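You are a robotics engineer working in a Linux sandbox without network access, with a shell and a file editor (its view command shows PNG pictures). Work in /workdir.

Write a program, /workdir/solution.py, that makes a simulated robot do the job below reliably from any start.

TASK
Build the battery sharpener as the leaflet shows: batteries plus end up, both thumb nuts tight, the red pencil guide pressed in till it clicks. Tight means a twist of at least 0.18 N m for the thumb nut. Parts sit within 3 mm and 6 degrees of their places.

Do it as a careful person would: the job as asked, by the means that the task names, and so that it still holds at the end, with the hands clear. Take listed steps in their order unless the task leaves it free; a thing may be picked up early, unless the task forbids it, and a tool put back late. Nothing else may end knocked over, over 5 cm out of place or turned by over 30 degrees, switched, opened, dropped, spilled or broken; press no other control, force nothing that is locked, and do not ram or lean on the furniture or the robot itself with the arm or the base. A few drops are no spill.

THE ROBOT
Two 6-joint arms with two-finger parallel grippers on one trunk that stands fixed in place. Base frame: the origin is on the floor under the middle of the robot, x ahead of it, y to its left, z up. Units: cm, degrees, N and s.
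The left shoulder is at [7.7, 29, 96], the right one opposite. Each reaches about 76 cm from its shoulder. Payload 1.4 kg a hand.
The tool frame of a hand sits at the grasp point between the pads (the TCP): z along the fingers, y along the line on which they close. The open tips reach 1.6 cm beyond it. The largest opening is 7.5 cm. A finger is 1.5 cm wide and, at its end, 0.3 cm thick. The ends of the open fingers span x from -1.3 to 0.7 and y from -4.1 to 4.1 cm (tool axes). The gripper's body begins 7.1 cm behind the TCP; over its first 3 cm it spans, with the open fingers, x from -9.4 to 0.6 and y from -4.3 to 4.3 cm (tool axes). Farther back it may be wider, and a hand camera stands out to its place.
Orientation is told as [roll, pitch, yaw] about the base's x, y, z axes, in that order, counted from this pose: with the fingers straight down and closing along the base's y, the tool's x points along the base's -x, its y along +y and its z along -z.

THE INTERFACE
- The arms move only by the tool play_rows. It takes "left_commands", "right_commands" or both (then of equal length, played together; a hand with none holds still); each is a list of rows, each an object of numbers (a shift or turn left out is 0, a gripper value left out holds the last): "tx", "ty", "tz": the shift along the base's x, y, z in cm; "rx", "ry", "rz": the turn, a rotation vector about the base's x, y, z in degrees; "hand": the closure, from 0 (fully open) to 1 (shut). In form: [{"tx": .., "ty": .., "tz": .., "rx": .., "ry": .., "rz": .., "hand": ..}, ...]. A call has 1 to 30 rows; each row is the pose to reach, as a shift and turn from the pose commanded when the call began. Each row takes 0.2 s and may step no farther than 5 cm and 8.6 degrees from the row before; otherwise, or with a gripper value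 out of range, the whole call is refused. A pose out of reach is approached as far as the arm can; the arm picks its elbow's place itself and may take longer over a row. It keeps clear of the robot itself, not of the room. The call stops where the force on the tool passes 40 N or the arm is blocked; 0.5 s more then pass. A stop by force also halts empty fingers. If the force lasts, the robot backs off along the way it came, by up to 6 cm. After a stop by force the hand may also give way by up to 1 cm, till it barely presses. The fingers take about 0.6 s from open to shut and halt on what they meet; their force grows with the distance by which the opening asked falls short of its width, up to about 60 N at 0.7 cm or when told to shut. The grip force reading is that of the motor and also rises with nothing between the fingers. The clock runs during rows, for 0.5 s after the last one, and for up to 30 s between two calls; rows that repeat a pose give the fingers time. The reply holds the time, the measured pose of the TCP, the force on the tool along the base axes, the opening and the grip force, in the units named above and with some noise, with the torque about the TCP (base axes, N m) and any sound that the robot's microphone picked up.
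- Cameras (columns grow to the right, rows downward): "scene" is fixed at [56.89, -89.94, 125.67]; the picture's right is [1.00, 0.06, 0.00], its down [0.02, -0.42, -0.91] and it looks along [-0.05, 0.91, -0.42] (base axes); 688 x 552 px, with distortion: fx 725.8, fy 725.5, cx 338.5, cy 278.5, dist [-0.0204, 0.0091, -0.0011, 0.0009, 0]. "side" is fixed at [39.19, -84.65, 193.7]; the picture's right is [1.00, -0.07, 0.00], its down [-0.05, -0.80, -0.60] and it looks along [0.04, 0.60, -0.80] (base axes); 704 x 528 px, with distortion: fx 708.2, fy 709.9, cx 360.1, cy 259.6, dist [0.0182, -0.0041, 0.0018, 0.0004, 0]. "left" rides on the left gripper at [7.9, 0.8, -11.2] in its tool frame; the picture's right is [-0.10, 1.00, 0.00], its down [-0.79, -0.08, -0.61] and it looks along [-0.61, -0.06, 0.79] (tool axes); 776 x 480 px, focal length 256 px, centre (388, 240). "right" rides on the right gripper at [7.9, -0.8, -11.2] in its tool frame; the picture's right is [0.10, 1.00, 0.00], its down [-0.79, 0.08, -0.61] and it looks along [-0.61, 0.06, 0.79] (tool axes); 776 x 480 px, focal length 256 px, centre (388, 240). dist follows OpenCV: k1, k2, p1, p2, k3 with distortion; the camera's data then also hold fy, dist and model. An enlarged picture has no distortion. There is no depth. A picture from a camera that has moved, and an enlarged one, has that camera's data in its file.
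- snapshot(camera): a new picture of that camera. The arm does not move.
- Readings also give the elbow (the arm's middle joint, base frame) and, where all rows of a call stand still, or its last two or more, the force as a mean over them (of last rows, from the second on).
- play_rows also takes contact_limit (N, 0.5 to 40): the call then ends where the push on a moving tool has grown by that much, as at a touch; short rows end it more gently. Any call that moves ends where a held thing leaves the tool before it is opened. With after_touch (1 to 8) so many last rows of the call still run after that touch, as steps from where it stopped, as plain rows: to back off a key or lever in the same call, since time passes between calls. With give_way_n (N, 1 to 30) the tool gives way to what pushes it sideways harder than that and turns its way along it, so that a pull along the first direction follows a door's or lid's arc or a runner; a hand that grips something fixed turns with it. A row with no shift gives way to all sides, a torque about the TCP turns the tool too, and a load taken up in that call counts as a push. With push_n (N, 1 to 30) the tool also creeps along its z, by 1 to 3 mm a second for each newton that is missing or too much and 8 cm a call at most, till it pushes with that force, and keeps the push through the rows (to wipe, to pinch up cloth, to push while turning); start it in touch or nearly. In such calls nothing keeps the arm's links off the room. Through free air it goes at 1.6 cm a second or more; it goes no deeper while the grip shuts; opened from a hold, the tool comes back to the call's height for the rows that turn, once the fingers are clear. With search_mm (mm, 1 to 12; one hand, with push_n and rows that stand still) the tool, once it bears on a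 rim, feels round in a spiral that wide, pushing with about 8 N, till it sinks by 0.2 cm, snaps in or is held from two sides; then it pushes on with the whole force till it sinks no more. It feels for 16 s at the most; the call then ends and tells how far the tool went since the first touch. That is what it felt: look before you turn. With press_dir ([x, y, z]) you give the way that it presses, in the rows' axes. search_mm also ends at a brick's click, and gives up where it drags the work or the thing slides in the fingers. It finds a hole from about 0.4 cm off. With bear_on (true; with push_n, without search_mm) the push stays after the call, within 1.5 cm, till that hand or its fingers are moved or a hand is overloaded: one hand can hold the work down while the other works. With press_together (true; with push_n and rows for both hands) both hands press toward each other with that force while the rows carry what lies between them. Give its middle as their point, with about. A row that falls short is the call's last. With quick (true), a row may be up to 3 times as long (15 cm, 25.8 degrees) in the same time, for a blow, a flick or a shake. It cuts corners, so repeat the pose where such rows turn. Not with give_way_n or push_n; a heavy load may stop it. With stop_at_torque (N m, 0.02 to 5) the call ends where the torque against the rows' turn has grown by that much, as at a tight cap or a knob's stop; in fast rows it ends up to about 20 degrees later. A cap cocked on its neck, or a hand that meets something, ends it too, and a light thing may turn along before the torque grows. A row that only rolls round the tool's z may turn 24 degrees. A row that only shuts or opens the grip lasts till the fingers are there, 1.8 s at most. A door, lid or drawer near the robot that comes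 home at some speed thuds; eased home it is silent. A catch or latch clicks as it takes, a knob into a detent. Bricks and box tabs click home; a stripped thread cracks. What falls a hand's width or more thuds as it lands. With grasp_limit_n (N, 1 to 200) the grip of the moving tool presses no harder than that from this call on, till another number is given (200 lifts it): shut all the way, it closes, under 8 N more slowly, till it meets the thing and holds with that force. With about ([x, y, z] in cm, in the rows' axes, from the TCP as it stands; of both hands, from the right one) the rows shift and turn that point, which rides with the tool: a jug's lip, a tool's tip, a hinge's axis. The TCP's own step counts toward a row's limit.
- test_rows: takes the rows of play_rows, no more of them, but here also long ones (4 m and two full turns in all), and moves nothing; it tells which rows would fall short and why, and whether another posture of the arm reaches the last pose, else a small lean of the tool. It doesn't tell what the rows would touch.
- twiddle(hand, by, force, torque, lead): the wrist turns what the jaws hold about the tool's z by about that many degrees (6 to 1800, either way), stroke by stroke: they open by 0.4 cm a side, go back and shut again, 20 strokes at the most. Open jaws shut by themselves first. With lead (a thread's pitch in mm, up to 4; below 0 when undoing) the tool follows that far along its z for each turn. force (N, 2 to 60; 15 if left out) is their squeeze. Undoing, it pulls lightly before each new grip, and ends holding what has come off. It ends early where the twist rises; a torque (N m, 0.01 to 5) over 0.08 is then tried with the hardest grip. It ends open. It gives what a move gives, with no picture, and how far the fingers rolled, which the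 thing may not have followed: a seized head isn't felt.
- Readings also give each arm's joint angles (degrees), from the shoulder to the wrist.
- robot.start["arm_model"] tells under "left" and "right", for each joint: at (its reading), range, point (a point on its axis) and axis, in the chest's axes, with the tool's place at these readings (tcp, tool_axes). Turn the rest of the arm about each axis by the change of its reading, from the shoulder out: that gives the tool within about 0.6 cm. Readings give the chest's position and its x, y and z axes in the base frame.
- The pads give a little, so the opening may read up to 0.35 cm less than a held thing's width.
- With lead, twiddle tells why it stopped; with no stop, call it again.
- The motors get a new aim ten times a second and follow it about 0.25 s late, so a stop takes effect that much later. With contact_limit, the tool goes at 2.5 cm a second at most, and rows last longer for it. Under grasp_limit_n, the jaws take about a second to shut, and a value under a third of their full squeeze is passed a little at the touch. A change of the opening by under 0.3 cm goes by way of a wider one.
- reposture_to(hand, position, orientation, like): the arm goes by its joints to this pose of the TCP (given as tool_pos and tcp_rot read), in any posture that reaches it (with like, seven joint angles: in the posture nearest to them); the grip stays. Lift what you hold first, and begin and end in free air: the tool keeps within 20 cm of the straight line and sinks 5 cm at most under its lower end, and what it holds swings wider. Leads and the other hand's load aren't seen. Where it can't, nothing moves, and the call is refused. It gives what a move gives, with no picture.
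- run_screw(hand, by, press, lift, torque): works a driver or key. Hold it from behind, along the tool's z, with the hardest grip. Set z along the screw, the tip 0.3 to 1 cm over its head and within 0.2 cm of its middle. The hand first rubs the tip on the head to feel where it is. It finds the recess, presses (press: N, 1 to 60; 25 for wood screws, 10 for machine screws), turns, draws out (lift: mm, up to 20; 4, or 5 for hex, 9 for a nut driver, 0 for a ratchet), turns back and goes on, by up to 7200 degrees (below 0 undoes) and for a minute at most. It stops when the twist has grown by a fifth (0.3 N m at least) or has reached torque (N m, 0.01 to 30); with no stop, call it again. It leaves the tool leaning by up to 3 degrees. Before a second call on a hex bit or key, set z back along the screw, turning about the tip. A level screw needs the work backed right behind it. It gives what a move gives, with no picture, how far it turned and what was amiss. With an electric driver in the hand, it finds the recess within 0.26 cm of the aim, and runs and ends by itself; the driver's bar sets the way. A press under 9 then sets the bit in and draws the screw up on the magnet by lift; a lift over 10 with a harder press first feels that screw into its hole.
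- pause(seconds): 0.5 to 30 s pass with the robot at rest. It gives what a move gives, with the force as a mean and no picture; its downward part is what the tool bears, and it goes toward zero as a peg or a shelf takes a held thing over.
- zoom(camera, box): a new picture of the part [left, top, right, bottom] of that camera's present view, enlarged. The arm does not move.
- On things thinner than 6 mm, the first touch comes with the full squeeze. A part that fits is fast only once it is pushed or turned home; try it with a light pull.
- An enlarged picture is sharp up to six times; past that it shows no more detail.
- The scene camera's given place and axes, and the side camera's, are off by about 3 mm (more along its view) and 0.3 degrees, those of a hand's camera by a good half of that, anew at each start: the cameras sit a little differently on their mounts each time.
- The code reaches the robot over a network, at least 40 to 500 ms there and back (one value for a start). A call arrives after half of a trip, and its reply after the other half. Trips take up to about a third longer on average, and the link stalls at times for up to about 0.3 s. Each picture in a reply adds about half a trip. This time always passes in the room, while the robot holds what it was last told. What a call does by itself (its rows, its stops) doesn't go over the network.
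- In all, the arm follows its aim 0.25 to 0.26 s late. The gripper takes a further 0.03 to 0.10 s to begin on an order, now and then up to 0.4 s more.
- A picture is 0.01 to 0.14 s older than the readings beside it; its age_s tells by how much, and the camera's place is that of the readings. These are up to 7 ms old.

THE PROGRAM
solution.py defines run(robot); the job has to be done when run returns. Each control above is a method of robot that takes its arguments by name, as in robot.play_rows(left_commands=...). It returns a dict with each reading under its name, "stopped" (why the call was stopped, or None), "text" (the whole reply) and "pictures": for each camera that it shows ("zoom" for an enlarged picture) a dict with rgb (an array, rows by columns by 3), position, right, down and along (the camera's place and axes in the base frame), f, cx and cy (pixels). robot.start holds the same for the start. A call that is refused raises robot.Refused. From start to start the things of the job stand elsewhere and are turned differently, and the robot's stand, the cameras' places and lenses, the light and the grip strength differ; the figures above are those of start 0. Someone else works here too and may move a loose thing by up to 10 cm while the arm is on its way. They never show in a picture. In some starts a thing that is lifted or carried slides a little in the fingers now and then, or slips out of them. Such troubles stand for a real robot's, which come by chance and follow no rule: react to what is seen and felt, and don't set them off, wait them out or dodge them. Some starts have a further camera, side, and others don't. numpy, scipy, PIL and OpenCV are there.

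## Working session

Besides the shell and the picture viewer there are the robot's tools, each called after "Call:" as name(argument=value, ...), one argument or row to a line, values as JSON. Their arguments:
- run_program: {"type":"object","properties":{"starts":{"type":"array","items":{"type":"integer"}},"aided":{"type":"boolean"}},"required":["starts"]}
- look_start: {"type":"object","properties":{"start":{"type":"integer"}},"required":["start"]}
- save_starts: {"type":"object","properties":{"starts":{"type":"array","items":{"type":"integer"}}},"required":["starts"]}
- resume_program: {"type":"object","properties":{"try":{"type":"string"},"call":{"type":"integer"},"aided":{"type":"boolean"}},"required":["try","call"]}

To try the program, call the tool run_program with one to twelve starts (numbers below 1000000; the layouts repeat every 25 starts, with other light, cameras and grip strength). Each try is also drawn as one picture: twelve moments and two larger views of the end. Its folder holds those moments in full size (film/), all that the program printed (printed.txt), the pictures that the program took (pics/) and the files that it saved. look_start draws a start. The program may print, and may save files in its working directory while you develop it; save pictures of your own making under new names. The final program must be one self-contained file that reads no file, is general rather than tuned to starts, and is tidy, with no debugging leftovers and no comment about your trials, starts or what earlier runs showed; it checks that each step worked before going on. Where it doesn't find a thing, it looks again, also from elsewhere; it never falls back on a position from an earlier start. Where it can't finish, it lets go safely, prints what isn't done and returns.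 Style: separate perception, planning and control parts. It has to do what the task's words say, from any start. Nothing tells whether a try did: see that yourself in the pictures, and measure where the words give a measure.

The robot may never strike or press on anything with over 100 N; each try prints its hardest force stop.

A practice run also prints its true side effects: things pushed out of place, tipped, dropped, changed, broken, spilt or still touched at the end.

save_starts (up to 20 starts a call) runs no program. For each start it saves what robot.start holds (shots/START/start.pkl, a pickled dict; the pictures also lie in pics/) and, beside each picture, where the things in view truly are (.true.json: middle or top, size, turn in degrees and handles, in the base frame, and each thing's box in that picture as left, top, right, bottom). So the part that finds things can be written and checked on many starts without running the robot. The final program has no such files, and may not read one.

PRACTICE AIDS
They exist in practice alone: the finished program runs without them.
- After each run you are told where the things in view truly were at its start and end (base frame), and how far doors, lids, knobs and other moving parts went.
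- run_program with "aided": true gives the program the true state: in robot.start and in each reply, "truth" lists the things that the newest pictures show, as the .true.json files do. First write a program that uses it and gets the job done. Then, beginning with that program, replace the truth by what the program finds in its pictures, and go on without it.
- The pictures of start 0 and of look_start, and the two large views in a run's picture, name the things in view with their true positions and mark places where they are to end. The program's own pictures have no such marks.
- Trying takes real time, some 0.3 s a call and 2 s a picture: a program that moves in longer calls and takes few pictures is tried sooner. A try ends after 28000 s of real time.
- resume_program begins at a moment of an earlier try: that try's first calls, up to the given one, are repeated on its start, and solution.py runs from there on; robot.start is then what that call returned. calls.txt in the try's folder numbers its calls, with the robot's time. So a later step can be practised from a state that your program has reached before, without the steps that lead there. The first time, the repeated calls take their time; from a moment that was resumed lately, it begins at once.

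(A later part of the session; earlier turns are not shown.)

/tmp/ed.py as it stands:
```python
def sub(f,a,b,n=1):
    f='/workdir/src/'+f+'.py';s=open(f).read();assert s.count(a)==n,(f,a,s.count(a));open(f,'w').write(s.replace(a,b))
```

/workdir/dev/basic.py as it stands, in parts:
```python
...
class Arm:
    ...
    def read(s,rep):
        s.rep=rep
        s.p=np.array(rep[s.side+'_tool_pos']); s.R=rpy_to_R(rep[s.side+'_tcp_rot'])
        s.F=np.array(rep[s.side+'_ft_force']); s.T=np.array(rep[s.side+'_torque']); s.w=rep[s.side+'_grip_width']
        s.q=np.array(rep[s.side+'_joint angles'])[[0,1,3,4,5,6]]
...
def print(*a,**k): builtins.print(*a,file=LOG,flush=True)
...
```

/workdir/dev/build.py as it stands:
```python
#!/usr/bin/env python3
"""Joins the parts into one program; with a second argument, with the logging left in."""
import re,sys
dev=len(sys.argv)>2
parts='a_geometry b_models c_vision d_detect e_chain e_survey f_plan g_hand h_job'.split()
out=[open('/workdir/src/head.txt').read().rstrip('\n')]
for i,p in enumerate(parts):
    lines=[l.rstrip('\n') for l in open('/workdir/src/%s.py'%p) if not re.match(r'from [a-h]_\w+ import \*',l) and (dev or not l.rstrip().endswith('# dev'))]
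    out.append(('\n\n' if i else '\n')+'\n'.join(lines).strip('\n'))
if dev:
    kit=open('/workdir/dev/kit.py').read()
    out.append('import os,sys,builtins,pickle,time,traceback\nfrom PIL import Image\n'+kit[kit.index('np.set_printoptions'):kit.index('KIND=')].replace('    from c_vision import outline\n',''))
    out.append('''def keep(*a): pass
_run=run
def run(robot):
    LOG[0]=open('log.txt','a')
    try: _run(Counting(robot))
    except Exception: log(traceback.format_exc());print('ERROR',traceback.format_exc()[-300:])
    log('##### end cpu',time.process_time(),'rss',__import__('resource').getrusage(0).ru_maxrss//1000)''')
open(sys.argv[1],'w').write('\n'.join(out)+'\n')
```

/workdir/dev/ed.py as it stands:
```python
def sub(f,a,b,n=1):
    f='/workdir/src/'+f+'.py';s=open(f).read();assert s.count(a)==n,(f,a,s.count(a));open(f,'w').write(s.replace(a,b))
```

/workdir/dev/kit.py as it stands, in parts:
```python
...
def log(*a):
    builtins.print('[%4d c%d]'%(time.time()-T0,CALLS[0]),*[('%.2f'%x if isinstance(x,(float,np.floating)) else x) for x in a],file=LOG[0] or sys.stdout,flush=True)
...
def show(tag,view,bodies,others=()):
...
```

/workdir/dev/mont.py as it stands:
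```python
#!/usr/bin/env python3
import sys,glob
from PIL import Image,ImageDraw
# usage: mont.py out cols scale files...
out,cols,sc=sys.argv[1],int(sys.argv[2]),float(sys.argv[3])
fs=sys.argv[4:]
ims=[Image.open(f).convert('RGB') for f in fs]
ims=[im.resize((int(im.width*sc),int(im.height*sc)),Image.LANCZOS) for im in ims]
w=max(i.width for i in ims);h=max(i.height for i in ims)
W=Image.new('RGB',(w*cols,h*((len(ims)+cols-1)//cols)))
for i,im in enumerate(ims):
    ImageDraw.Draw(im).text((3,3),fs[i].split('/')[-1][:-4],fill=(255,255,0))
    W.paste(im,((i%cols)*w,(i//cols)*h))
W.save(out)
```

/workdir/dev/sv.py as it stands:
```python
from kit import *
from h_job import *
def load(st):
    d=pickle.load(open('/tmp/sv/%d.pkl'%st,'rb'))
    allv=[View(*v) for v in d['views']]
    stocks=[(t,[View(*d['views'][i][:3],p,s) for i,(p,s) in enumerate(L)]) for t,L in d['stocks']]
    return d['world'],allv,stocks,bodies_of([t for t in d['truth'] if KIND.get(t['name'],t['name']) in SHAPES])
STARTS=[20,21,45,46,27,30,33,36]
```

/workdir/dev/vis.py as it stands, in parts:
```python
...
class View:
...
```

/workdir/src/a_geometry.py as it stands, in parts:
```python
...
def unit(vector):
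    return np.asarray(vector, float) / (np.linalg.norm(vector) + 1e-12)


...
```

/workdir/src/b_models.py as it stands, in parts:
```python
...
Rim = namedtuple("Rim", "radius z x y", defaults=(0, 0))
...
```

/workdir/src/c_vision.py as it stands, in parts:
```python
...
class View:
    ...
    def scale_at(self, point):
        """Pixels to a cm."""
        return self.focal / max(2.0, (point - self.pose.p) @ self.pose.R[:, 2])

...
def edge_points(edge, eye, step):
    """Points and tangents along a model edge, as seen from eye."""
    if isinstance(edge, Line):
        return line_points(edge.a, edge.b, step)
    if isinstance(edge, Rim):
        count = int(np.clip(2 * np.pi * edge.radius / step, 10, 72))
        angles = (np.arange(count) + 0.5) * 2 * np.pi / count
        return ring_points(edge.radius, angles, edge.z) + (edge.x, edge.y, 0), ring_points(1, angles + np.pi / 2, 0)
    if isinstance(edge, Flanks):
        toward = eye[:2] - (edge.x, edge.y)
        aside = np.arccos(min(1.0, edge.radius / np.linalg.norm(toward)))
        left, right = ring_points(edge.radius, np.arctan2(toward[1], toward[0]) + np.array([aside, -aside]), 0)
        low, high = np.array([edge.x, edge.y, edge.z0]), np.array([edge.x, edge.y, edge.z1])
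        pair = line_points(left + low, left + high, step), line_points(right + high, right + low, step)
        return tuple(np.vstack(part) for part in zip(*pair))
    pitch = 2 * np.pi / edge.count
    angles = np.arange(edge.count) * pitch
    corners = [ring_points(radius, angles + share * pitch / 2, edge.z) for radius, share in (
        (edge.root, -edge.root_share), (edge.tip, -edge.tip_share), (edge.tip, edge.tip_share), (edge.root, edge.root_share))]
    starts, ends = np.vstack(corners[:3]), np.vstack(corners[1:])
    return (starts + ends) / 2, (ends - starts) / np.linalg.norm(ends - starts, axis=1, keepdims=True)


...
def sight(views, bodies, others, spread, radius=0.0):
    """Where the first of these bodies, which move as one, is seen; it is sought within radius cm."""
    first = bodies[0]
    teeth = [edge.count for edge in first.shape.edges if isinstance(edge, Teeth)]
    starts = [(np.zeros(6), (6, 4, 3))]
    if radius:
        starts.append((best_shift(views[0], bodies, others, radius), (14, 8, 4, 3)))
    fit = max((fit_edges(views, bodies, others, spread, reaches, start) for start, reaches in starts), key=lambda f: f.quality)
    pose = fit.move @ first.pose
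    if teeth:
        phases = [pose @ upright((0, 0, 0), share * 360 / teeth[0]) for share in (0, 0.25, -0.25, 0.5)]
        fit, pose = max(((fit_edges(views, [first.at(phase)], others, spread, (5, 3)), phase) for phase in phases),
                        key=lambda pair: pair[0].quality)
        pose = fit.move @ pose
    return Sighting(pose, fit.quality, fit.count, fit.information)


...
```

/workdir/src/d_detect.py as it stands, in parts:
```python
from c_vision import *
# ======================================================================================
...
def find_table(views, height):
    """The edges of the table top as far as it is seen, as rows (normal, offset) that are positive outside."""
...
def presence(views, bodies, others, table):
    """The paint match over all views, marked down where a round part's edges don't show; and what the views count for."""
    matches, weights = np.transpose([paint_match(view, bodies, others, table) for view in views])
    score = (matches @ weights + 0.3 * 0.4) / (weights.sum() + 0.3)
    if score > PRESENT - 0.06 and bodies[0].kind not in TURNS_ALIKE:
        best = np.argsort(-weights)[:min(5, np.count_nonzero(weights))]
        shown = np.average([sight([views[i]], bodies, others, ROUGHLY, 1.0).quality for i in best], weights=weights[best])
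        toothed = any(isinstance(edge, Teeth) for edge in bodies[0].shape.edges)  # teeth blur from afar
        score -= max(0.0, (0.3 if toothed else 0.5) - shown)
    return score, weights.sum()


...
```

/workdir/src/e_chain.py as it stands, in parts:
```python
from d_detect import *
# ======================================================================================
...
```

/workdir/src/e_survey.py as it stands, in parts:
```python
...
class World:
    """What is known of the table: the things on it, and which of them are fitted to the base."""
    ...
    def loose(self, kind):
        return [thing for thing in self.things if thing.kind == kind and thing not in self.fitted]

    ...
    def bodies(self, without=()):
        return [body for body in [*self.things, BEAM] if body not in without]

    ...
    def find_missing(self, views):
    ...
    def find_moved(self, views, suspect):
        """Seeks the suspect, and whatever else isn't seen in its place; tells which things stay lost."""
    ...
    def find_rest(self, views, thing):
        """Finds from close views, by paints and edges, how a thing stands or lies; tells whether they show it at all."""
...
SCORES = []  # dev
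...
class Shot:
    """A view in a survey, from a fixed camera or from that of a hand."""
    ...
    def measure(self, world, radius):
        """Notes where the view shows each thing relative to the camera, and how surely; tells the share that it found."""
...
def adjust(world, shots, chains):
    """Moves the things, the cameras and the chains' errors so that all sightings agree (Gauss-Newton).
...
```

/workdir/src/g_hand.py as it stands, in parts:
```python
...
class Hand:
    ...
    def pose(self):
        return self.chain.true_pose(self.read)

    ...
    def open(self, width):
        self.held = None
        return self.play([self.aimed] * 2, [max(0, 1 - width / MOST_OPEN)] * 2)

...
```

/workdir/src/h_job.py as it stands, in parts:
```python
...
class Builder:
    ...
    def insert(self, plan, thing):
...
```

```bash
cd /workdir/dev; cat > /tmp/t7.py <<'E'
import sys;sys.path.insert(0,'/workdir/dev')
from sv import *
import io
def job(a):
    LOG[0]=io.StringIO();t0=time.time()
    if isinstance(a,int):
        w,allv,stocks,T=load(a);views=allv[:8];c=w.loose('cutter head')[0]
        lost=w.find_moved(views,None)
        log(a,'lost',lost,c.pose.p,[b.pose.p for b in T if b.kind=='cutter head'])
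    else:
        w,V,C,thing=pickle.load(open(a,'rb'));V=[View(*v) for v in V];C=[View(*v) for v in C]
        log(a,thing.kind,thing.middle,thing.pose.lean)
        lost=w.find_moved(V,thing);log('lost',[t.kind for t in lost],thing.middle,thing.pose.lean)
        ok=w.find_rest(C,thing);log('=>',ok,thing.middle,thing.pose.lean)
    return LOG[0].getvalue()+'%.0fs'%(time.time()-t0)
import multiprocessing as mp
with mp.Pool(2) as p:
    for o in p.imap(job,STARTS+[f for f in sorted(glob.glob('/workdir/runs/*/inspect_*.pkl')) if not any(x in f for x in('356','366','376','143'))]): print(o,flush=True)
E
time python3 /tmp/t7.py | cut -c1-170; ls /workdir/runs/02[68]*/ -d | wc -l; grep -L "side" /workdir/runs/02[4-9]*/calls.txt
```

```text
[   3 c0] doubt cutter head 0.46 2.40
[   4 c0] seek cutter head 0.00 -> 0.77 [71.5   1.5  74.12] [ 37.   -30.    74.12] 0.00
[  13 c0] seek cutter head 90.00 -> 0.56 [71.5   1.5  74.12] [87.    2.   74.12] -60.00
[  14 c0] 20 lost [] [ 37.   -30.    74.12] [array([ 37.4, -30.1,  74. ])]
14s
[   3 c0] doubt cutter head 0.28 3.33
[   4 c0] seek cutter head 0.00 -> 0.76 [72.88 31.27 73.77] [ 35.   -20.    73.77] 0.00
[   9 c0] seek cutter head 90.00 -> 0.63 [72.88 31.27 73.77] [86.   25.5  73.77] 130.00
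[  10 c0] 21 lost [] [ 35.   -20.    73.77] [array([ 35.3, -19.6,  74. ])]
10s
[  14 c0] 45 lost [] [ 37.25 -30.47  73.83] [array([ 37.4, -30.1,  74. ])]
4s
[  17 c0] 46 lost [] [ 35.06 -19.68  73.92] [array([ 35.3, -19.6,  74. ])]
3s
[  17 c0] 27 lost [] [37.98 11.76 74.06] [array([38.4, 11.8, 74. ])]
3s
[  20 c0] 30 lost [] [ 47.36 -15.04  73.96] [array([ 47.8, -14.9,  74. ])]
3s
[  19 c0] doubt thumb nut 0.52 3.32
[  20 c0] seek thumb nut 0.00 -> 0.82 [ 54.07 -40.9   73.91] [ 53.   -34.    73.91] 0.00
[  24 c0] seek thumb nut 90.00 -> 0.80 [ 54.07 -40.9   73.91] [ 52.5  -34.    73.91] 150.00
[  25 c0] seek thumb nut 180.00 -> 0.82 [ 54.07 -40.9   73.91] [ 53.   -34.    73.91] 0.00
[  27 c0] 33 lost [] [ 49.82 -20.92  73.91] [array([ 49.9, -21. ,  74. ])]
10s
[  24 c0] 36 lost [] [ 48.6  -10.96  73.75] [array([ 48.7, -11.1,  74. ])]
3s
[  24 c0] /workdir/runs/025_start0/inspect_022.pkl battery [48.   11.5  75.15] 90.00
[  24 c0] doubt battery 0.65 3.24
[  25 c0] seek battery 0.00 -> 0.41 [48.   11.5  73.84] [48.5  11.   73.84] 0.00
[  28 c0] seek battery 90.00 -> 0.65 [48.   11.5  73.84] [48.   11.5  73.84] 170.00
[  30 c0] lost [] [48.   11.5  75.15] 90.00
[  31 c0] seek battery 0.00 -> 0.45 [48.   11.5  73.84] [48.   12.   73.84] 0.00
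[  35 c0] seek battery 90.00 -> 0.64 [48.   11.5  73.84] [48.5  11.5  73.84] 180.00
[  35 c0] rest battery 90.00 180.00 [48.5  11.5  75.15] 1.40 [0.67 0.61 0.73 0.72 0.7 ]
[  35 c0] rest battery 90.00 -0.00 [48.5  11.5  75.15] 0.90 [0.37 0.6  0.32 0.31 0.27]
[  35 c0] => True [48.5  11.5  75.15] 90.00
11s
[  27 c0] /workdir/runs/025_start0/inspect_045.pkl spacer [34.5  12.   74.54] 90.00
[  29 c0] doubt spacer 0.81 4.59
[  31 c0] seek spacer 0.00 -> 0.57 [34.5  12.   73.84] [34.5  12.   73.84] 0.00
[  33 c0] seek spacer 90.00 -> 0.81 [34.5  12.   73.84] [34.5  12.   73.84] -30.00
[  34 c0] lost [] [34.5  12.   74.54] 90.00
[  35 c0] seek spacer 0.00 -> 0.48 [34.5  12.   73.84] [34.5  12.   73.84] 0.00
[  37 c0] seek spacer 90.00 -> 0.86 [34.5  12.   73.84] [34.5  12.   73.84] -30.00
[  37 c0] rest spacer 90.00 -30.00 [34.5  12.   74.54] 1.49 [0.63 0.63 0.67 0.46 0.6 ]
[  38 c0] rest spacer 90.00 150.00 [34.5  12.   74.54] 1.52 [0.75 0.73 0.62 0.42 0.68]
[  38 c0] => True [34.5  12.   74.54] 90.00
11s
[  35 c0] /workdir/runs/025_start0/inspect_063.pkl thumb nut [ 49.8  -20.02  74.58] 0.00
[  36 c0] doubt thumb nut 0.41 4.30
[  37 c0] seek thumb nut 0.00 -> 0.49 [ 49.8  -20.02  73.84] [ 60.5  -24.5   73.84] 0.00
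[  42 c0] seek thumb nut 90.00 -> 0.55 [ 49.8  -20.02  73.84] [ 60.5  -24.5   73.84] 150.00
[  43 c0] seek thumb nut 180.00 -> 0.50 [ 49.8  -20.02  73.84] [ 60.5  -24.5   73.84] 0.00
[  45 c0] lost ['thumb nut'] [ 49.8  -20.02  74.58] 0.00
[  46 c0] seek thumb nut 0.00 -> 0.51 [ 49.8  -20.02  73.84] [ 60.5  -24.5   73.84] 0.00
[  47 c0] seek thumb nut 90.00 -> 0.54 [ 49.8  -20.02  73.84] [ 60.5  -24.5   73.84] 150.00
[  47 c0] seek thumb nut 180.00 -> 0.46 [ 49.8  -20.02  73.84] [ 60.5  -24.5   73.84] 0.00
[  47 c0] rest thumb nut 0.00 0.00 [ 60.5  -24.5   74.58] 0.86 [0.   0.32 0.   0.   0.27]
[  47 c0] rest thumb nut 90.00 150.00 [ 60.5  -24.5   75.08] 0.63 [0.   0.45 0.   0.   0.23]
[  47 c0] rest thumb nut 90.00 -30.00 [ 60.5  -24.5   75.08] 1.02 [0.   0.55 0.   0.   0.26]
[  47 c0] => False [ 49.8  -20.02  74.58] 0.00
12s
[  38 c0] /workdir/runs/025_start4/inspect_043.pkl thumb nut [ 61.52 -14.69  74.49] 0.00
[  39 c0] doubt thumb nut 0.82 3.58
[  39 c0] seek thumb nut 0.00 -> 0.81 [ 61.52 -14.69  73.75] [ 61.5  -14.5   73.75] 0.00
[  43 c0] seek thumb nut 90.00 -> 0.81 [ 61.52 -14.69  73.75] [ 61.5  -14.5   73.75] -120.00
[  44 c0] seek thumb nut 180.00 -> 0.81 [ 61.52 -14.69  73.75] [ 61.5  -14.5   73.75] 0.00
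[  46 c0] lost [] [ 61.52 -14.69  74.49] 0.00
[  46 c0] seek thumb nut 0.00 -> 0.83 [ 61.52 -14.69  73.75] [ 61.5  -14.5   73.75] 0.00
[  50 c0] seek thumb nut 90.00 -> 0.79 [ 61.52 -14.69  73.75] [ 61.5  -15.    73.75] -90.00
[  51 c0] seek thumb nut 180.00 -> 0.83 [ 61.52 -14.69  73.75] [ 61.5  -14.5   73.75] 0.00
[  51 c0] rest thumb nut 0.00 0.00 [ 61.5  -14.5   74.49] 1.54 [0.67 0.57 0.64 0.76 0.66]
[  51 c0] rest thumb nut 90.00 -90.00 [ 61.5  -15.    74.99] 1.11 [0.25 0.35 0.25 0.39 0.24]
[  51 c0] rest thumb nut 180.00 0.00 [ 61.5  -14.5   74.49] 1.48 [0.6  0.54 0.57 0.75 0.61]
[  52 c0] rest thumb nut 90.00 90.00 [ 61.5  -15.    74.99] 1.12 [0.27 0.4  0.24 0.34 0.24]
[  52 c0] => True [ 61.5  -14.5   74.49] 0.00
14s
[  47 c0] /workdir/runs/025_start4/inspect_054.pkl pencil guide [27.96 32.99 74.7 ] 0.00
[  48 c0] doubt pencil guide 0.79 3.50
[  49 c0] seek pencil guide 0.00 -> 0.79 [27.96 32.99 73.75] [28.   33.   73.75] 0.00
[  52 c0] seek pencil guide 65.00 -> 0.79 [27.96 32.99 73.75] [28.   33.   73.75] -100.00
[  55 c0] seek pencil guide 90.00 -> 0.76 [27.96 32.99 73.75] [28.   32.5  73.75] 60.00
[  55 c0] seek pencil guide 180.00 -> 0.77 [27.96 32.99 73.75] [28.   33.5  73.75] 0.00
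[  57 c0] lost [] [27.96 32.99 74.7 ] 0.00
[  58 c0] seek pencil guide 0.00 -> 0.87 [27.96 32.99 73.75] [28.   33.   73.75] 0.00
[  61 c0] seek pencil guide 65.00 -> 0.66 [27.96 32.99 73.75] [28.   32.5  73.75] -80.00
[  64 c0] seek pencil guide 90.00 -> 0.63 [27.96 32.99 73.75] [28.   32.5  73.75] 90.00
[  64 c0] seek pencil guide 180.00 -> 0.86 [27.96 32.99 73.75] [28.   33.   73.75] 0.00
[  65 c0] rest pencil guide 0.00 0.00 [28.  33.  74.7] 1.75 [0.84 0.85 0.82 0.86 0.82]
[  65 c0] rest pencil guide 65.00 -80.00 [28.   32.5  75.02] 1.19 [0.32 0.38 0.16 0.24 0.4 ]
[  65 c0] rest pencil guide 90.00 90.00 [28.   32.5  75.15] 1.16 [0.33 0.39 0.2  0.2  0.26]
[  65 c0] rest pencil guide 180.00 0.00 [28.  33.  74.7] 1.42 [0.57 0.58 0.52 0.57 0.52]
[  65 c0] rest pencil guide 65.00 100.00 [28.   32.5  75.02] 1.17 [0.38 0.51 0.29 0.15 0.2 ]
[  66 c0] rest pencil guide 90.00 -90.00 [28.   32.5  75.15] 1.11 [0.31 0.36 0.17 0.15 0.23]
[  66 c0] => True [28.  33.  74.7] 0.00
18s
[  52 c0] /workdir/runs/026_start13/inspect_212.pkl battery [ 53.   -27.5   75.06] 90.00
[  52 c0] doubt battery 0.67 4.22
[  53 c0] seek battery 0.00 -> 0.46 [ 53.   -27.5   73.75] [ 53.   -27.5   73.75] 0.00
[  55 c0] seek battery 90.00 -> 0.67 [ 53.   -27.5   73.75] [ 53.   -27.5   73.75] -120.00
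[  56 c0] lost [] [ 53.   -27.5   75.06] 90.00
[  57 c0] seek battery 0.00 -> 0.47 [ 53.   -27.5   73.75] [ 53.   -27.5   73.75] 0.00
[  60 c0] seek battery 90.00 -> 0.69 [ 53.   -27.5   73.75] [ 53.   -27.5   73.75] -120.00
[  61 c0] rest battery 90.00 -120.00 [ 53.   -27.5   75.06] 1.42 [0.74 0.67 0.72 0.65 0.65]
[  61 c0] rest battery 90.00 60.00 [ 53.   -27.5   75.06] 1.18 [0.72 0.65 0.68 0.63 0.38]
[  61 c0] => True [ 53.   -27.5   75.06] 90.00
9s
[  61 c0] /workdir/runs/026_start14/inspect_042.pkl drive gear [39.   16.5  75.63] 0.00
[  63 c0] doubt drive gear 0.88 4.37
[  65 c0] seek drive gear 0.00 -> 0.88 [39.   16.5  73.88] [39.   16.5  73.88] 0.00
[  70 c0] seek drive gear 127.00 -> 0.80 [39.   16.5  73.88] [38.   16.5  73.88] -50.00
[  71 c0] lost [] [39.   16.5  75.63] 0.00
[  73 c0] seek drive gear 0.00 -> 0.86 [39.   16.5  73.88] [39.   16.5  73.88] 0.00
[  79 c0] seek drive gear 127.00 -> 0.66 [39.   16.5  73.88] [39.   16.   73.88] 0.00
[  79 c0] rest drive gear 0.00 0.00 [39.   16.5  75.63] 1.64 [0.67 0.83 0.74 0.75 0.75]
[  80 c0] rest drive gear 127.00 0.00 [39.   16.   75.33] 0.96 [0.24 0.18 0.21 0.12 0.17]
[  80 c0] rest drive gear 127.00 180.00 [39.   16.   75.33] 0.82 [0.13 0.18 0.1  0.18 0.12]
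[  80 c0] => True [39.   16.5  75.63] 0.00
19s
[  66 c0] /workdir/runs/026_start15/inspect_049.pkl spacer [59.5  18.5  74.97] 0.00
[  68 c0] doubt spacer 0.76 3.46
[  69 c0] seek spacer 0.00 -> 0.76 [59.5  18.5  73.97] [59.5  18.5  73.97] 0.00
[  72 c0] seek spacer 90.00 -> 0.74 [59.5  18.5  73.97] [59.5  18.5  73.97] 90.00
[  72 c0] lost [] [59.5  18.5  74.97] 0.00
[  73 c0] seek spacer 0.00 -> 0.89 [59.5  18.5  73.97] [59.   18.5  73.97] 0.00
[  75 c0] seek spacer 90.00 -> 0.79 [59.5  18.5  73.97] [59.5  18.5  73.97] -30.00
[  76 c0] rest spacer 0.00 0.00 [59.   18.5  74.97] 1.70 [0.73 0.81 0.73 0.76 0.76]
[  76 c0] rest spacer 90.00 -30.00 [59.5  18.5  74.67] 1.33 [0.52 0.48 0.37 0.37 0.54]
[  76 c0] rest spacer 90.00 150.00 [59.5  18.5  74.67] 1.23 [0.3  0.56 0.31 0.22 0.4 ]
[  76 c0] => True [59.   18.5  74.97] 0.00
10s
[  76 c0] /workdir/runs/026_start16/inspect_346.pkl pencil guide [20.02 34.63 74.87] 0.00
[  76 c0] doubt pencil guide 0.74 1.23
[  77 c0] seek pencil guide 0.00 -> 0.74 [20.02 34.63 73.92] [20.   34.5  73.92] 0.00
[  78 c0] seek pencil guide 65.00 -> 0.75 [20.02 34.63 73.92] [20.5  34.5  73.92] -40.00
[  78 c0] seek pencil guide 90.00 -> 0.74 [20.02 34.63 73.92] [20.   34.   73.92] 90.00
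[  79 c0] seek pencil guide 180.00 -> 0.73 [20.02 34.63 73.92] [20.   35.   73.92] 0.00
[  79 c0] lost [] [20.02 34.63 74.87] 0.00
[  80 c0] seek pencil guide 0.00 -> 0.81 [20.02 34.63 73.92] [20.   34.5  73.92] 0.00
[  88 c0] seek pencil guide 65.00 -> 0.59 [20.02 34.63 73.92] [20.   34.5  73.92] -110.00
[  96 c0] seek pencil guide 90.00 -> 0.63 [20.02 34.63 73.92] [20.   34.5  73.92] 90.00
[  97 c0] seek pencil guide 180.00 -> 0.79 [20.02 34.63 73.92] [20.   35.   73.92] 0.00
[  97 c0] rest pencil guide 0.00 0.00 [20.   34.5  74.87] 1.64 [0.85 0.83 0.77 0.77 0.81]
[  97 c0] rest pencil guide 65.00 -110.00 [20.   34.5  75.19] 1.11 [0.34 0.42 0.12 0.16 0.42]
[  97 c0] rest pencil guide 90.00 90.00 [20.   34.5  75.32] 1.13 [0.32 0.53 0.21 0.24 0.3 ]
[  98 c0] rest pencil guide 180.00 0.00 [20.   35.   74.87] 1.31 [0.58 0.58 0.52 0.35 0.53]
[  98 c0] rest pencil guide 65.00 70.00 [20.   34.5  75.19] 1.08 [0.2  0.31 0.41 0.3  0.19]
[  98 c0] rest pencil guide 90.00 -90.00 [20.   34.5  75.32] 1.11 [0.32 0.46 0.23 0.33 0.19]
[  98 c0] => True [20.   34.5  74.87] 0.00
22s
[  80 c0] /workdir/runs/026_start18/inspect_123.pkl cutter head [67.   48.   75.29] 90.00
[  82 c0] doubt cutter head 0.40 0.58
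[  84 c0] seek cutter head 0.00 -> 0.49 [67.   48.   73.99] [62.5  50.   73.99] 0.00
[  87 c0] seek cutter head 90.00 -> 0.50 [67.   48.   73.99] [67.   48.   73.99] 180.00
[  87 c0] lost ['cutter head'] [67.   48.   75.29] 90.00
[  88 c0] seek cutter head 0.00 -> 0.50 [67.   48.   73.99] [57.5  52.5  73.99] 0.00
[  93 c0] seek cutter head 90.00 -> 0.49 [67.   48.   73.99] [70.5  45.   73.99] 70.00
[  93 c0] => False [67.   48.   75.29] 90.00
13s
[  93 c0] /workdir/runs/026_start18/inspect_133.pkl cutter head [67.   48.   75.29] 90.00
[  94 c0] doubt cutter head 0.42 2.04
[  96 c0] seek cutter head 0.00 -> 0.48 [67.   48.   73.99] [72.5  50.5  73.99] 0.00
[ 101 c0] seek cutter head 90.00 -> 0.50 [67.   48.   73.99] [65.   50.   73.99] -10.00
[ 101 c0] lost ['cutter head'] [67.   48.   75.29] 90.00
[ 102 c0] seek cutter head 0.00 -> 0.50 [67.   48.   73.99] [74.   49.   73.99] 0.00
[ 105 c0] seek cutter head 90.00 -> 0.49 [67.   48.   73.99] [72.5  43.   73.99] 100.00
[ 105 c0] => False [67.   48.   75.29] 90.00
12s
15
/workdir/runs/024_start0/calls.txt
/workdir/runs/024_start1/calls.txt
/workdir/runs/024_start10/calls.txt
/workdir/runs/024_start11/calls.txt
/workdir/runs/024_start12/calls.txt
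/workdir/runs/024_start2/calls.txt
/workdir/runs/024_start6/calls.txt
/workdir/runs/024_start9/calls.txt
/workdir/runs/025_start0/calls.txt
/workdir/runs/025_start4/calls.txt
/workdir/runs/026_start10/calls.txt
/workdir/runs/026_start13/calls.txt
/workdir/runs/026_start14/calls.txt
/workdir/runs/026_start15/calls.txt
/workdir/runs/026_start16/calls.txt
/workdir/runs/026_start17/calls.txt
/workdir/runs/026_start18/calls.txt
/workdir/runs/026_start19/calls.txt
/workdir/runs/028_start20/calls.txt
/workdir/runs/028_start21/calls.txt
/workdir/runs/028_start22/calls.txt
/workdir/runs/028_start23/calls.txt
/workdir/runs/028_start24/calls.txt
/workdir/runs/028_start41/calls.txt
/workdir/runs/028_start43/calls.txt
/workdir/runs/029_start20/calls.txt
/workdir/runs/029_start21/calls.txt
/workdir/runs/029_start27/calls.txt
/workdir/runs/029_start30/calls.txt
/workdir/runs/029_start33/calls.txt
/workdir/runs/029_start36/calls.txt
/workdir/runs/029_start45/calls.txt
/workdir/runs/029_start46/calls.txt
real	1m45.254s
user	3m21.371s
sys	0m0.692s
```

```bash
cd /workdir; head -8 runs/029_start33/calls.txt; grep -av '\]    \. ' runs/029_start33/log.txt | cut -c1-520; cat > /tmp/t8.py <<'E'
import sys;sys.path.insert(0,'/workdir/dev')
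from sv import *
os.chdir('/tmp')
w,allv,stocks,T=load(33)
print([(t.kind,t.pose.p) for t in w.things if 'nut' in t.kind])
for i in (0,1,6,7): show('x%d'%i,allv[i],[b for b in w.things if b.shape.edges])
E
rm -rf /tmp/ov; python3 /tmp/t8.py; python3 dev/mont.py /tmp/m.png 2 1 runs/029_start33/ov/008* /tmp/ov/002* /tmp/ov/003* /tmp/ov/004*
```

```text
1 2.0 s play_rows
2 2.0 s zoom
3 6.3 s play_rows
4 6.4 s zoom
5 6.5 s snapshot
6 6.6 s snapshot
7 14.6 s snapshot
8 15.9 s snapshot
[   2 c2] mount left 0.88 [-0.1  -0.01  0.19 -0.07  0.07 -0.04]
[   6 c4] mount right 0.87 [-0.05 -0.03  0.07 -0.05  0.1  -0.04]
[  24 c6] stock ['hood', 'cutter head'] [('hood', 0.53), ('base', 0.67), ('leaflet', 0.58), ('motor block', 0.67), ('battery', 0.8), ('battery', 0.68), ('pencil guide', 0.73), ('thumb nut', 0.79), ('thumb nut', 0.8), ('idler gear', 0.75), ('gear deck', 0.83), ('drive gear', 0.8), ('shavings cup', 0.8), ('ring gear', 0.82), ('cutter head', 0.51), ('spacer', 0.73), ('spacer', 0.73), ('spacer', 0.72)] 1
[  29 c7] shot left 13 [ 0.17  0.14 -0.17 -0.86 -0.47 -1.34] 2
[  34 c8] shot right 12 [-0.54 -0.14 -0.3   0.77 -0.97 -1.03] 3
[  46 c11] shot left 12 [0.2  0.09 0.   0.06 0.15 0.03] 4
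[  55 c14] shot left 10 [0.07 0.22 0.13 0.17 0.1  0.06] 5
[  65 c18] shot right 11 [ 0.18  0.58  0.07 -0.68 -0.04  0.08] 6
[  73 c21] shot right 8 [ 0.1  -0.03 -0.01 -0.18 -0.04 -0.11] 7
[ 116 c22] stock [] [('hood', 0.8), ('base', 0.72), ('leaflet', 0.71), ('motor block', 0.76), ('battery', 0.85), ('battery', 0.79), ('pencil guide', 0.81), ('thumb nut', 0.81), ('thumb nut', 0.79), ('idler gear', 0.84), ('gear deck', 0.91), ('drive gear', 0.89), ('shavings cup', 0.86), ('ring gear', 0.85), ('cutter head', 0.76), ('spacer', 0.82), ('spacer', 0.82), ('spacer', 0.8)] 8
[ 140 c25] shot left 16 [ 0.23  0.09  0.01  0.02 -0.11 -0.02] 9
[ 151 c28] shot left 11 [ 0.02  0.02 -0.03  0.2  -0.04 -0.07] 10
[ 162 c31] shot left 12 [-0.12  0.08 -0.02  0.16  0.08 -0.05] 11
[ 172 c34] shot left 6 [-0.21  0.09  0.03  0.15 -0.04  0.08] 12
[ 183 c37] shot left 12 [-0.05  0.02 -0.05 -0.08 -0.05 -0.13] 13
[ 198 c41] shot right 16 [ 0.38 -0.08  0.08  0.21  0.05  0.06] 14
[ 206 c44] shot right 15 [-0.02 -0.14 -0.01 -0.08 -0.09  0.05] 15
[ 215 c47] shot right 12 [-0.11 -0.19 -0.17 -0.   -0.15 -0.01] 16
[ 223 c50] shot right 10 [ 0.03  0.01  0.01 -0.02  0.1   0.  ] 17
[ 234 c53] shot right 15 [-0.11  0.01 -0.02 -0.05 -0.07  0.03] 18
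[ 240 c54] WORLD 73.91 [('hood', 77.7, -30.1, -69), ('base', 62.1, -4.4, -88), ('leaflet', 77.9, 9.0, -86), ("leaflet's foot", 77.9, 9.0, -86), ('motor block', 51.7, 31.9, 2), ('motor', 51.7, 31.9, 2), ('battery', 57.7, -18.9, 0), ('battery', 43.6, -20.6, 0), ('pencil guide', 39.7, 32.7, 0), ('thumb nut', 54.1, -40.9, 0), ('thumb nut', 53.1, -28.3, 0), ('idler gear', 50.3, 20.2, 0), ('gear deck', 66.5, 19.1, -112), ('drive gear', 41.8, 5.1, 0), ('shavings cup', 40.6, -28.8, 0), ('ring gear', 53.8, -42.7, 0), ('cutt
[('thumb nut', array([ 54.07, -40.9 ,  73.91])), ('thumb nut', array([ 53.14, -28.27,  73.91]))]
```

View /tmp/m.png

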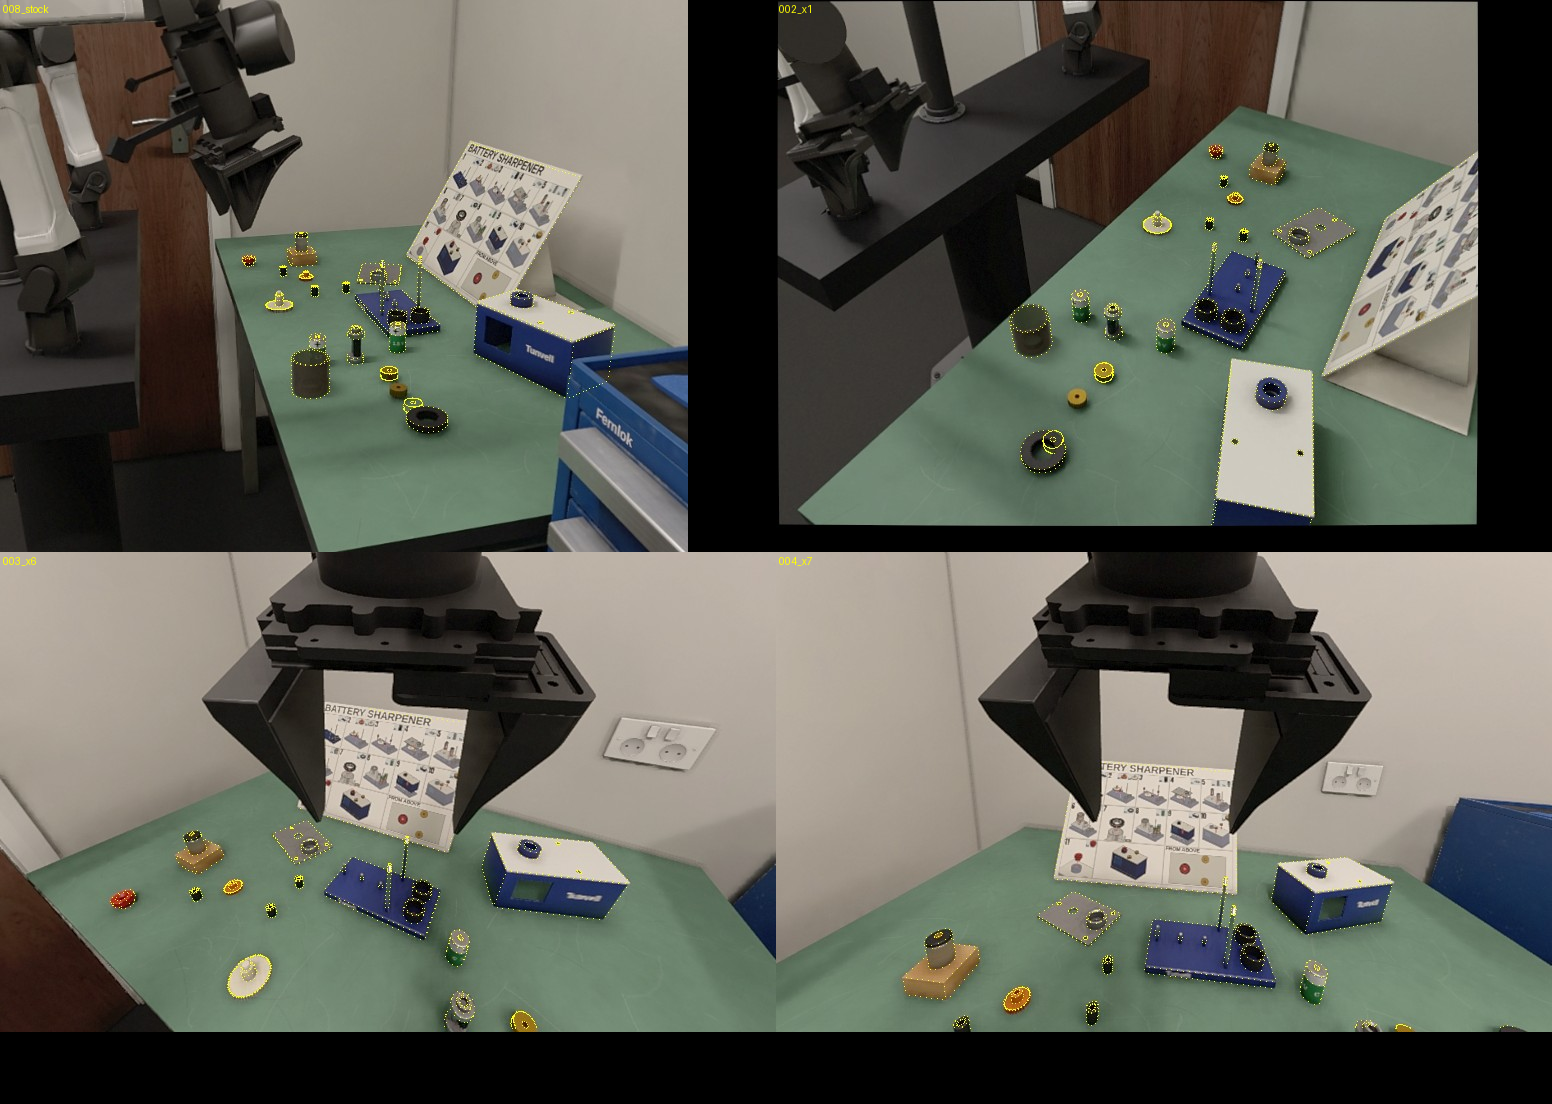

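```bash
cd /workdir/dev; cat > /tmp/t9.py <<'E'
import sys;sys.path.insert(0,'/workdir/dev')
from sv import *
import e_survey
def job(st):
    w0,allv,stocks,T=load(st);table,views=stocks[-1];t0=time.time()
    if len(sys.argv)>1: views=views[:1]+views[2:]
    w=World();w.table=table;w.table_edges=find_table(views,table);w.find_missing(views);shots=[Shot(v) for v in views];out=''
    for r in (1.5,.6):
        for s in shots: s.measure(w,r)
        if r==1.5:
            for t in w.things:
                tr=[b for b in T if b.kind==t.kind]
                for i,s in enumerate(shots):
                    if tr and t in s.sightings:
                        p=(s.view.pose@s.sightings[t][0]).p;b=min(tr,key=lambda b:np.linalg.norm(b.pose.p-t.pose.p))
                        e=np.linalg.norm(np.cross(p-b.pose.p,unit(p-s.view.pose.p)))
                        if e>1: out+=' WRONG %s v%d %.1f'%(t.kind,i,e)
        adjust(w,shots,[])
    E=[(round(float(min(np.linalg.norm((b.pose.p-t.pose.p)[:2]) for b in T if b.kind==t.kind)),1),t.kind,sum(t in s.sightings for s in shots)) for t in w.standing if any(b.kind==t.kind for b in T)]
    return '%d %.0fs %s worst %s fewest %s low %s'%(st,time.time()-t0,w.missing,sorted(E)[-2:],sorted(E,key=lambda e:e[2])[:3],sorted(e_survey.SCORES[-18:],key=lambda s:s[1])[:1])+out
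import multiprocessing as mp
with mp.Pool(2) as p:
    for o in p.imap(job,STARTS): print(o,flush=True)
E
python3 /tmp/t9.py
python3 - <<'E'
from ed import sub
sub('c_vision','''    """Points and tangents along a model edge, as seen from eye."""
''','''    """Points and tangents along a model edge, as seen from eye; teeth finer than the step blur into a rim."""
    if isinstance(edge, Teeth) and 2 * np.pi * edge.tip / edge.count < step:
        edge = Rim((edge.root + edge.tip) / 2, edge.z)
''')
sub('c_vision','''    if teeth:
''','''    if teeth and views[0].scale_at(pose.p) > 14:
''')
sub('d_detect','''        toothed = any(isinstance(edge, Teeth) for edge in bodies[0].shape.edges)  # teeth blur from afar
        score -= max(0.0, (0.3 if toothed else 0.5) - shown)
''','''        score -= max(0.0, 0.5 - shown)
''')
E
echo; python3 /tmp/t9.py
```

```text
20 24s [] worst [(0.2, 'hood', 6), (0.2, 'thumb nut', 1)] fewest [(0.2, 'thumb nut', 1), (0.0, 'thumb nut', 1), (0.2, 'drive gear', 3)] low [('base', 0.69)]
21 24s [] worst [(0.4, 'cutter head', 6), (0.4, 'thumb nut', 2)] fewest [(0.4, 'thumb nut', 2), (0.2, 'thumb nut', 3), (0.2, 'drive gear', 3)] low [('leaflet', 0.69)]
45 25s [] worst [(0.4, 'ring gear', 7), (0.4, 'shavings cup', 7)] fewest [(0.3, 'thumb nut', 1), (0.3, 'thumb nut', 2), (0.3, 'idler gear', 4)] low [('motor block', 0.68)]
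46 24s [] worst [(0.3, 'spacer', 5), (2.6, 'thumb nut', 1)] fewest [(2.6, 'thumb nut', 1), (0.3, 'idler gear', 1), (0.3, 'drive gear', 1)] low [('leaflet', 0.66)] WRONG thumb nut v2 1.3 WRONG spacer v0 1.3
27 26s [] worst [(0.6, 'gear deck', 7), (0.6, 'spacer', 8)] fewest [(0.2, 'thumb nut', 0), (0.5, 'thumb nut', 0), (0.5, 'drive gear', 2)] low [('base', 0.7)]
30 26s [] worst [(0.6, 'gear deck', 8), (0.6, 'ring gear', 6)] fewest [(0.4, 'idler gear', 1), (0.5, 'drive gear', 1), (0.5, 'thumb nut', 2)] low [('leaflet', 0.67)] WRONG battery v3 1.6
33 24s [] worst [(0.2, 'thumb nut', 2), (4.9, 'thumb nut', 0)] fewest [(4.9, 'thumb nut', 0), (0.2, 'thumb nut', 2), (0.1, 'idler gear', 5)] low [('leaflet', 0.71)] WRONG thumb nut v4 2.2
36 25s [] worst [(0.2, 'spacer', 6), (0.2, 'spacer', 7)] fewest [(0.1, 'thumb nut', 1), (0.1, 'drive gear', 1), (0.1, 'thumb nut', 3)] low [('leaflet', 0.72)] WRONG battery v1 1.2 WRONG gear deck v3 1.2

20 21s [] worst [(0.2, 'gear deck', 8), (0.2, 'hood', 6)] fewest [(0.1, 'battery', 4), (0.1, 'ring gear', 4), (0.1, 'cutter head', 4)] low [('base', 0.69)]
21 21s [] worst [(0.3, 'thumb nut', 6), (0.3, 'thumb nut', 6)] fewest [(0.3, 'thumb nut', 6), (0.3, 'thumb nut', 6), (0.2, 'idler gear', 6)] low [('leaflet', 0.69)]
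45 21s [] worst [(0.4, 'thumb nut', 7), (0.4, 'thumb nut', 7)] fewest [(0.3, 'idler gear', 5), (0.3, 'spacer', 6), (0.3, 'hood', 7)] low [('motor block', 0.68)]
46 20s [] worst [(0.2, 'spacer', 6), (0.2, 'spacer', 7)] fewest [(0.2, 'idler gear', 4), (0.2, 'drive gear', 5), (0.2, 'spacer', 5)] low [('leaflet', 0.66)] WRONG spacer v0 1.3
27 22s [] worst [(0.6, 'gear deck', 7), (0.6, 'spacer', 8)] fewest [(0.5, 'drive gear', 5), (0.5, 'cutter head', 5), (0.5, 'thumb nut', 6)] low [('base', 0.7)]
30 22s [] worst [(0.6, 'ring gear', 6), (0.6, 'thumb nut', 7)] fewest [(0.4, 'idler gear', 5), (0.5, 'spacer', 5), (0.5, 'hood', 6)] low [('leaflet', 0.67)] WRONG battery v3 1.6
33 22s [] worst [(0.2, 'thumb nut', 6), (0.2, 'thumb nut', 6)] fewest [(0.2, 'battery', 6), (0.2, 'thumb nut', 6), (0.2, 'thumb nut', 6)] low [('leaflet', 0.71)]
36 23s [] worst [(0.2, 'spacer', 7), (0.3, 'idler gear', 7)] fewest [(0.2, 'drive gear', 6), (0.2, 'spacer', 6), (0.2, 'spacer', 6)] low [('leaflet', 0.72)] WRONG battery v1 1.2 WRONG gear deck v3 1.2
```

```bash
cd /workdir; python3 dev/build.py solution.py dev; python3 - <<'E'
s=open('/workdir/solution.py').read()
s=s.replace("    LOG[0]=open('log.txt','a')\n","    LOG[0]=open('log.txt','a');log('cameras',list(robot.start['pictures']));robot.start['pictures'].pop('side',None);log('used',list(robot.start['pictures']))\n")
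open('/workdir/solution.py','w').write(s)
E
rm -rf /tmp/src_030; cp -r src /tmp/src_030; python3 -c "import solution; print('ok')"
```

```text
ok
```

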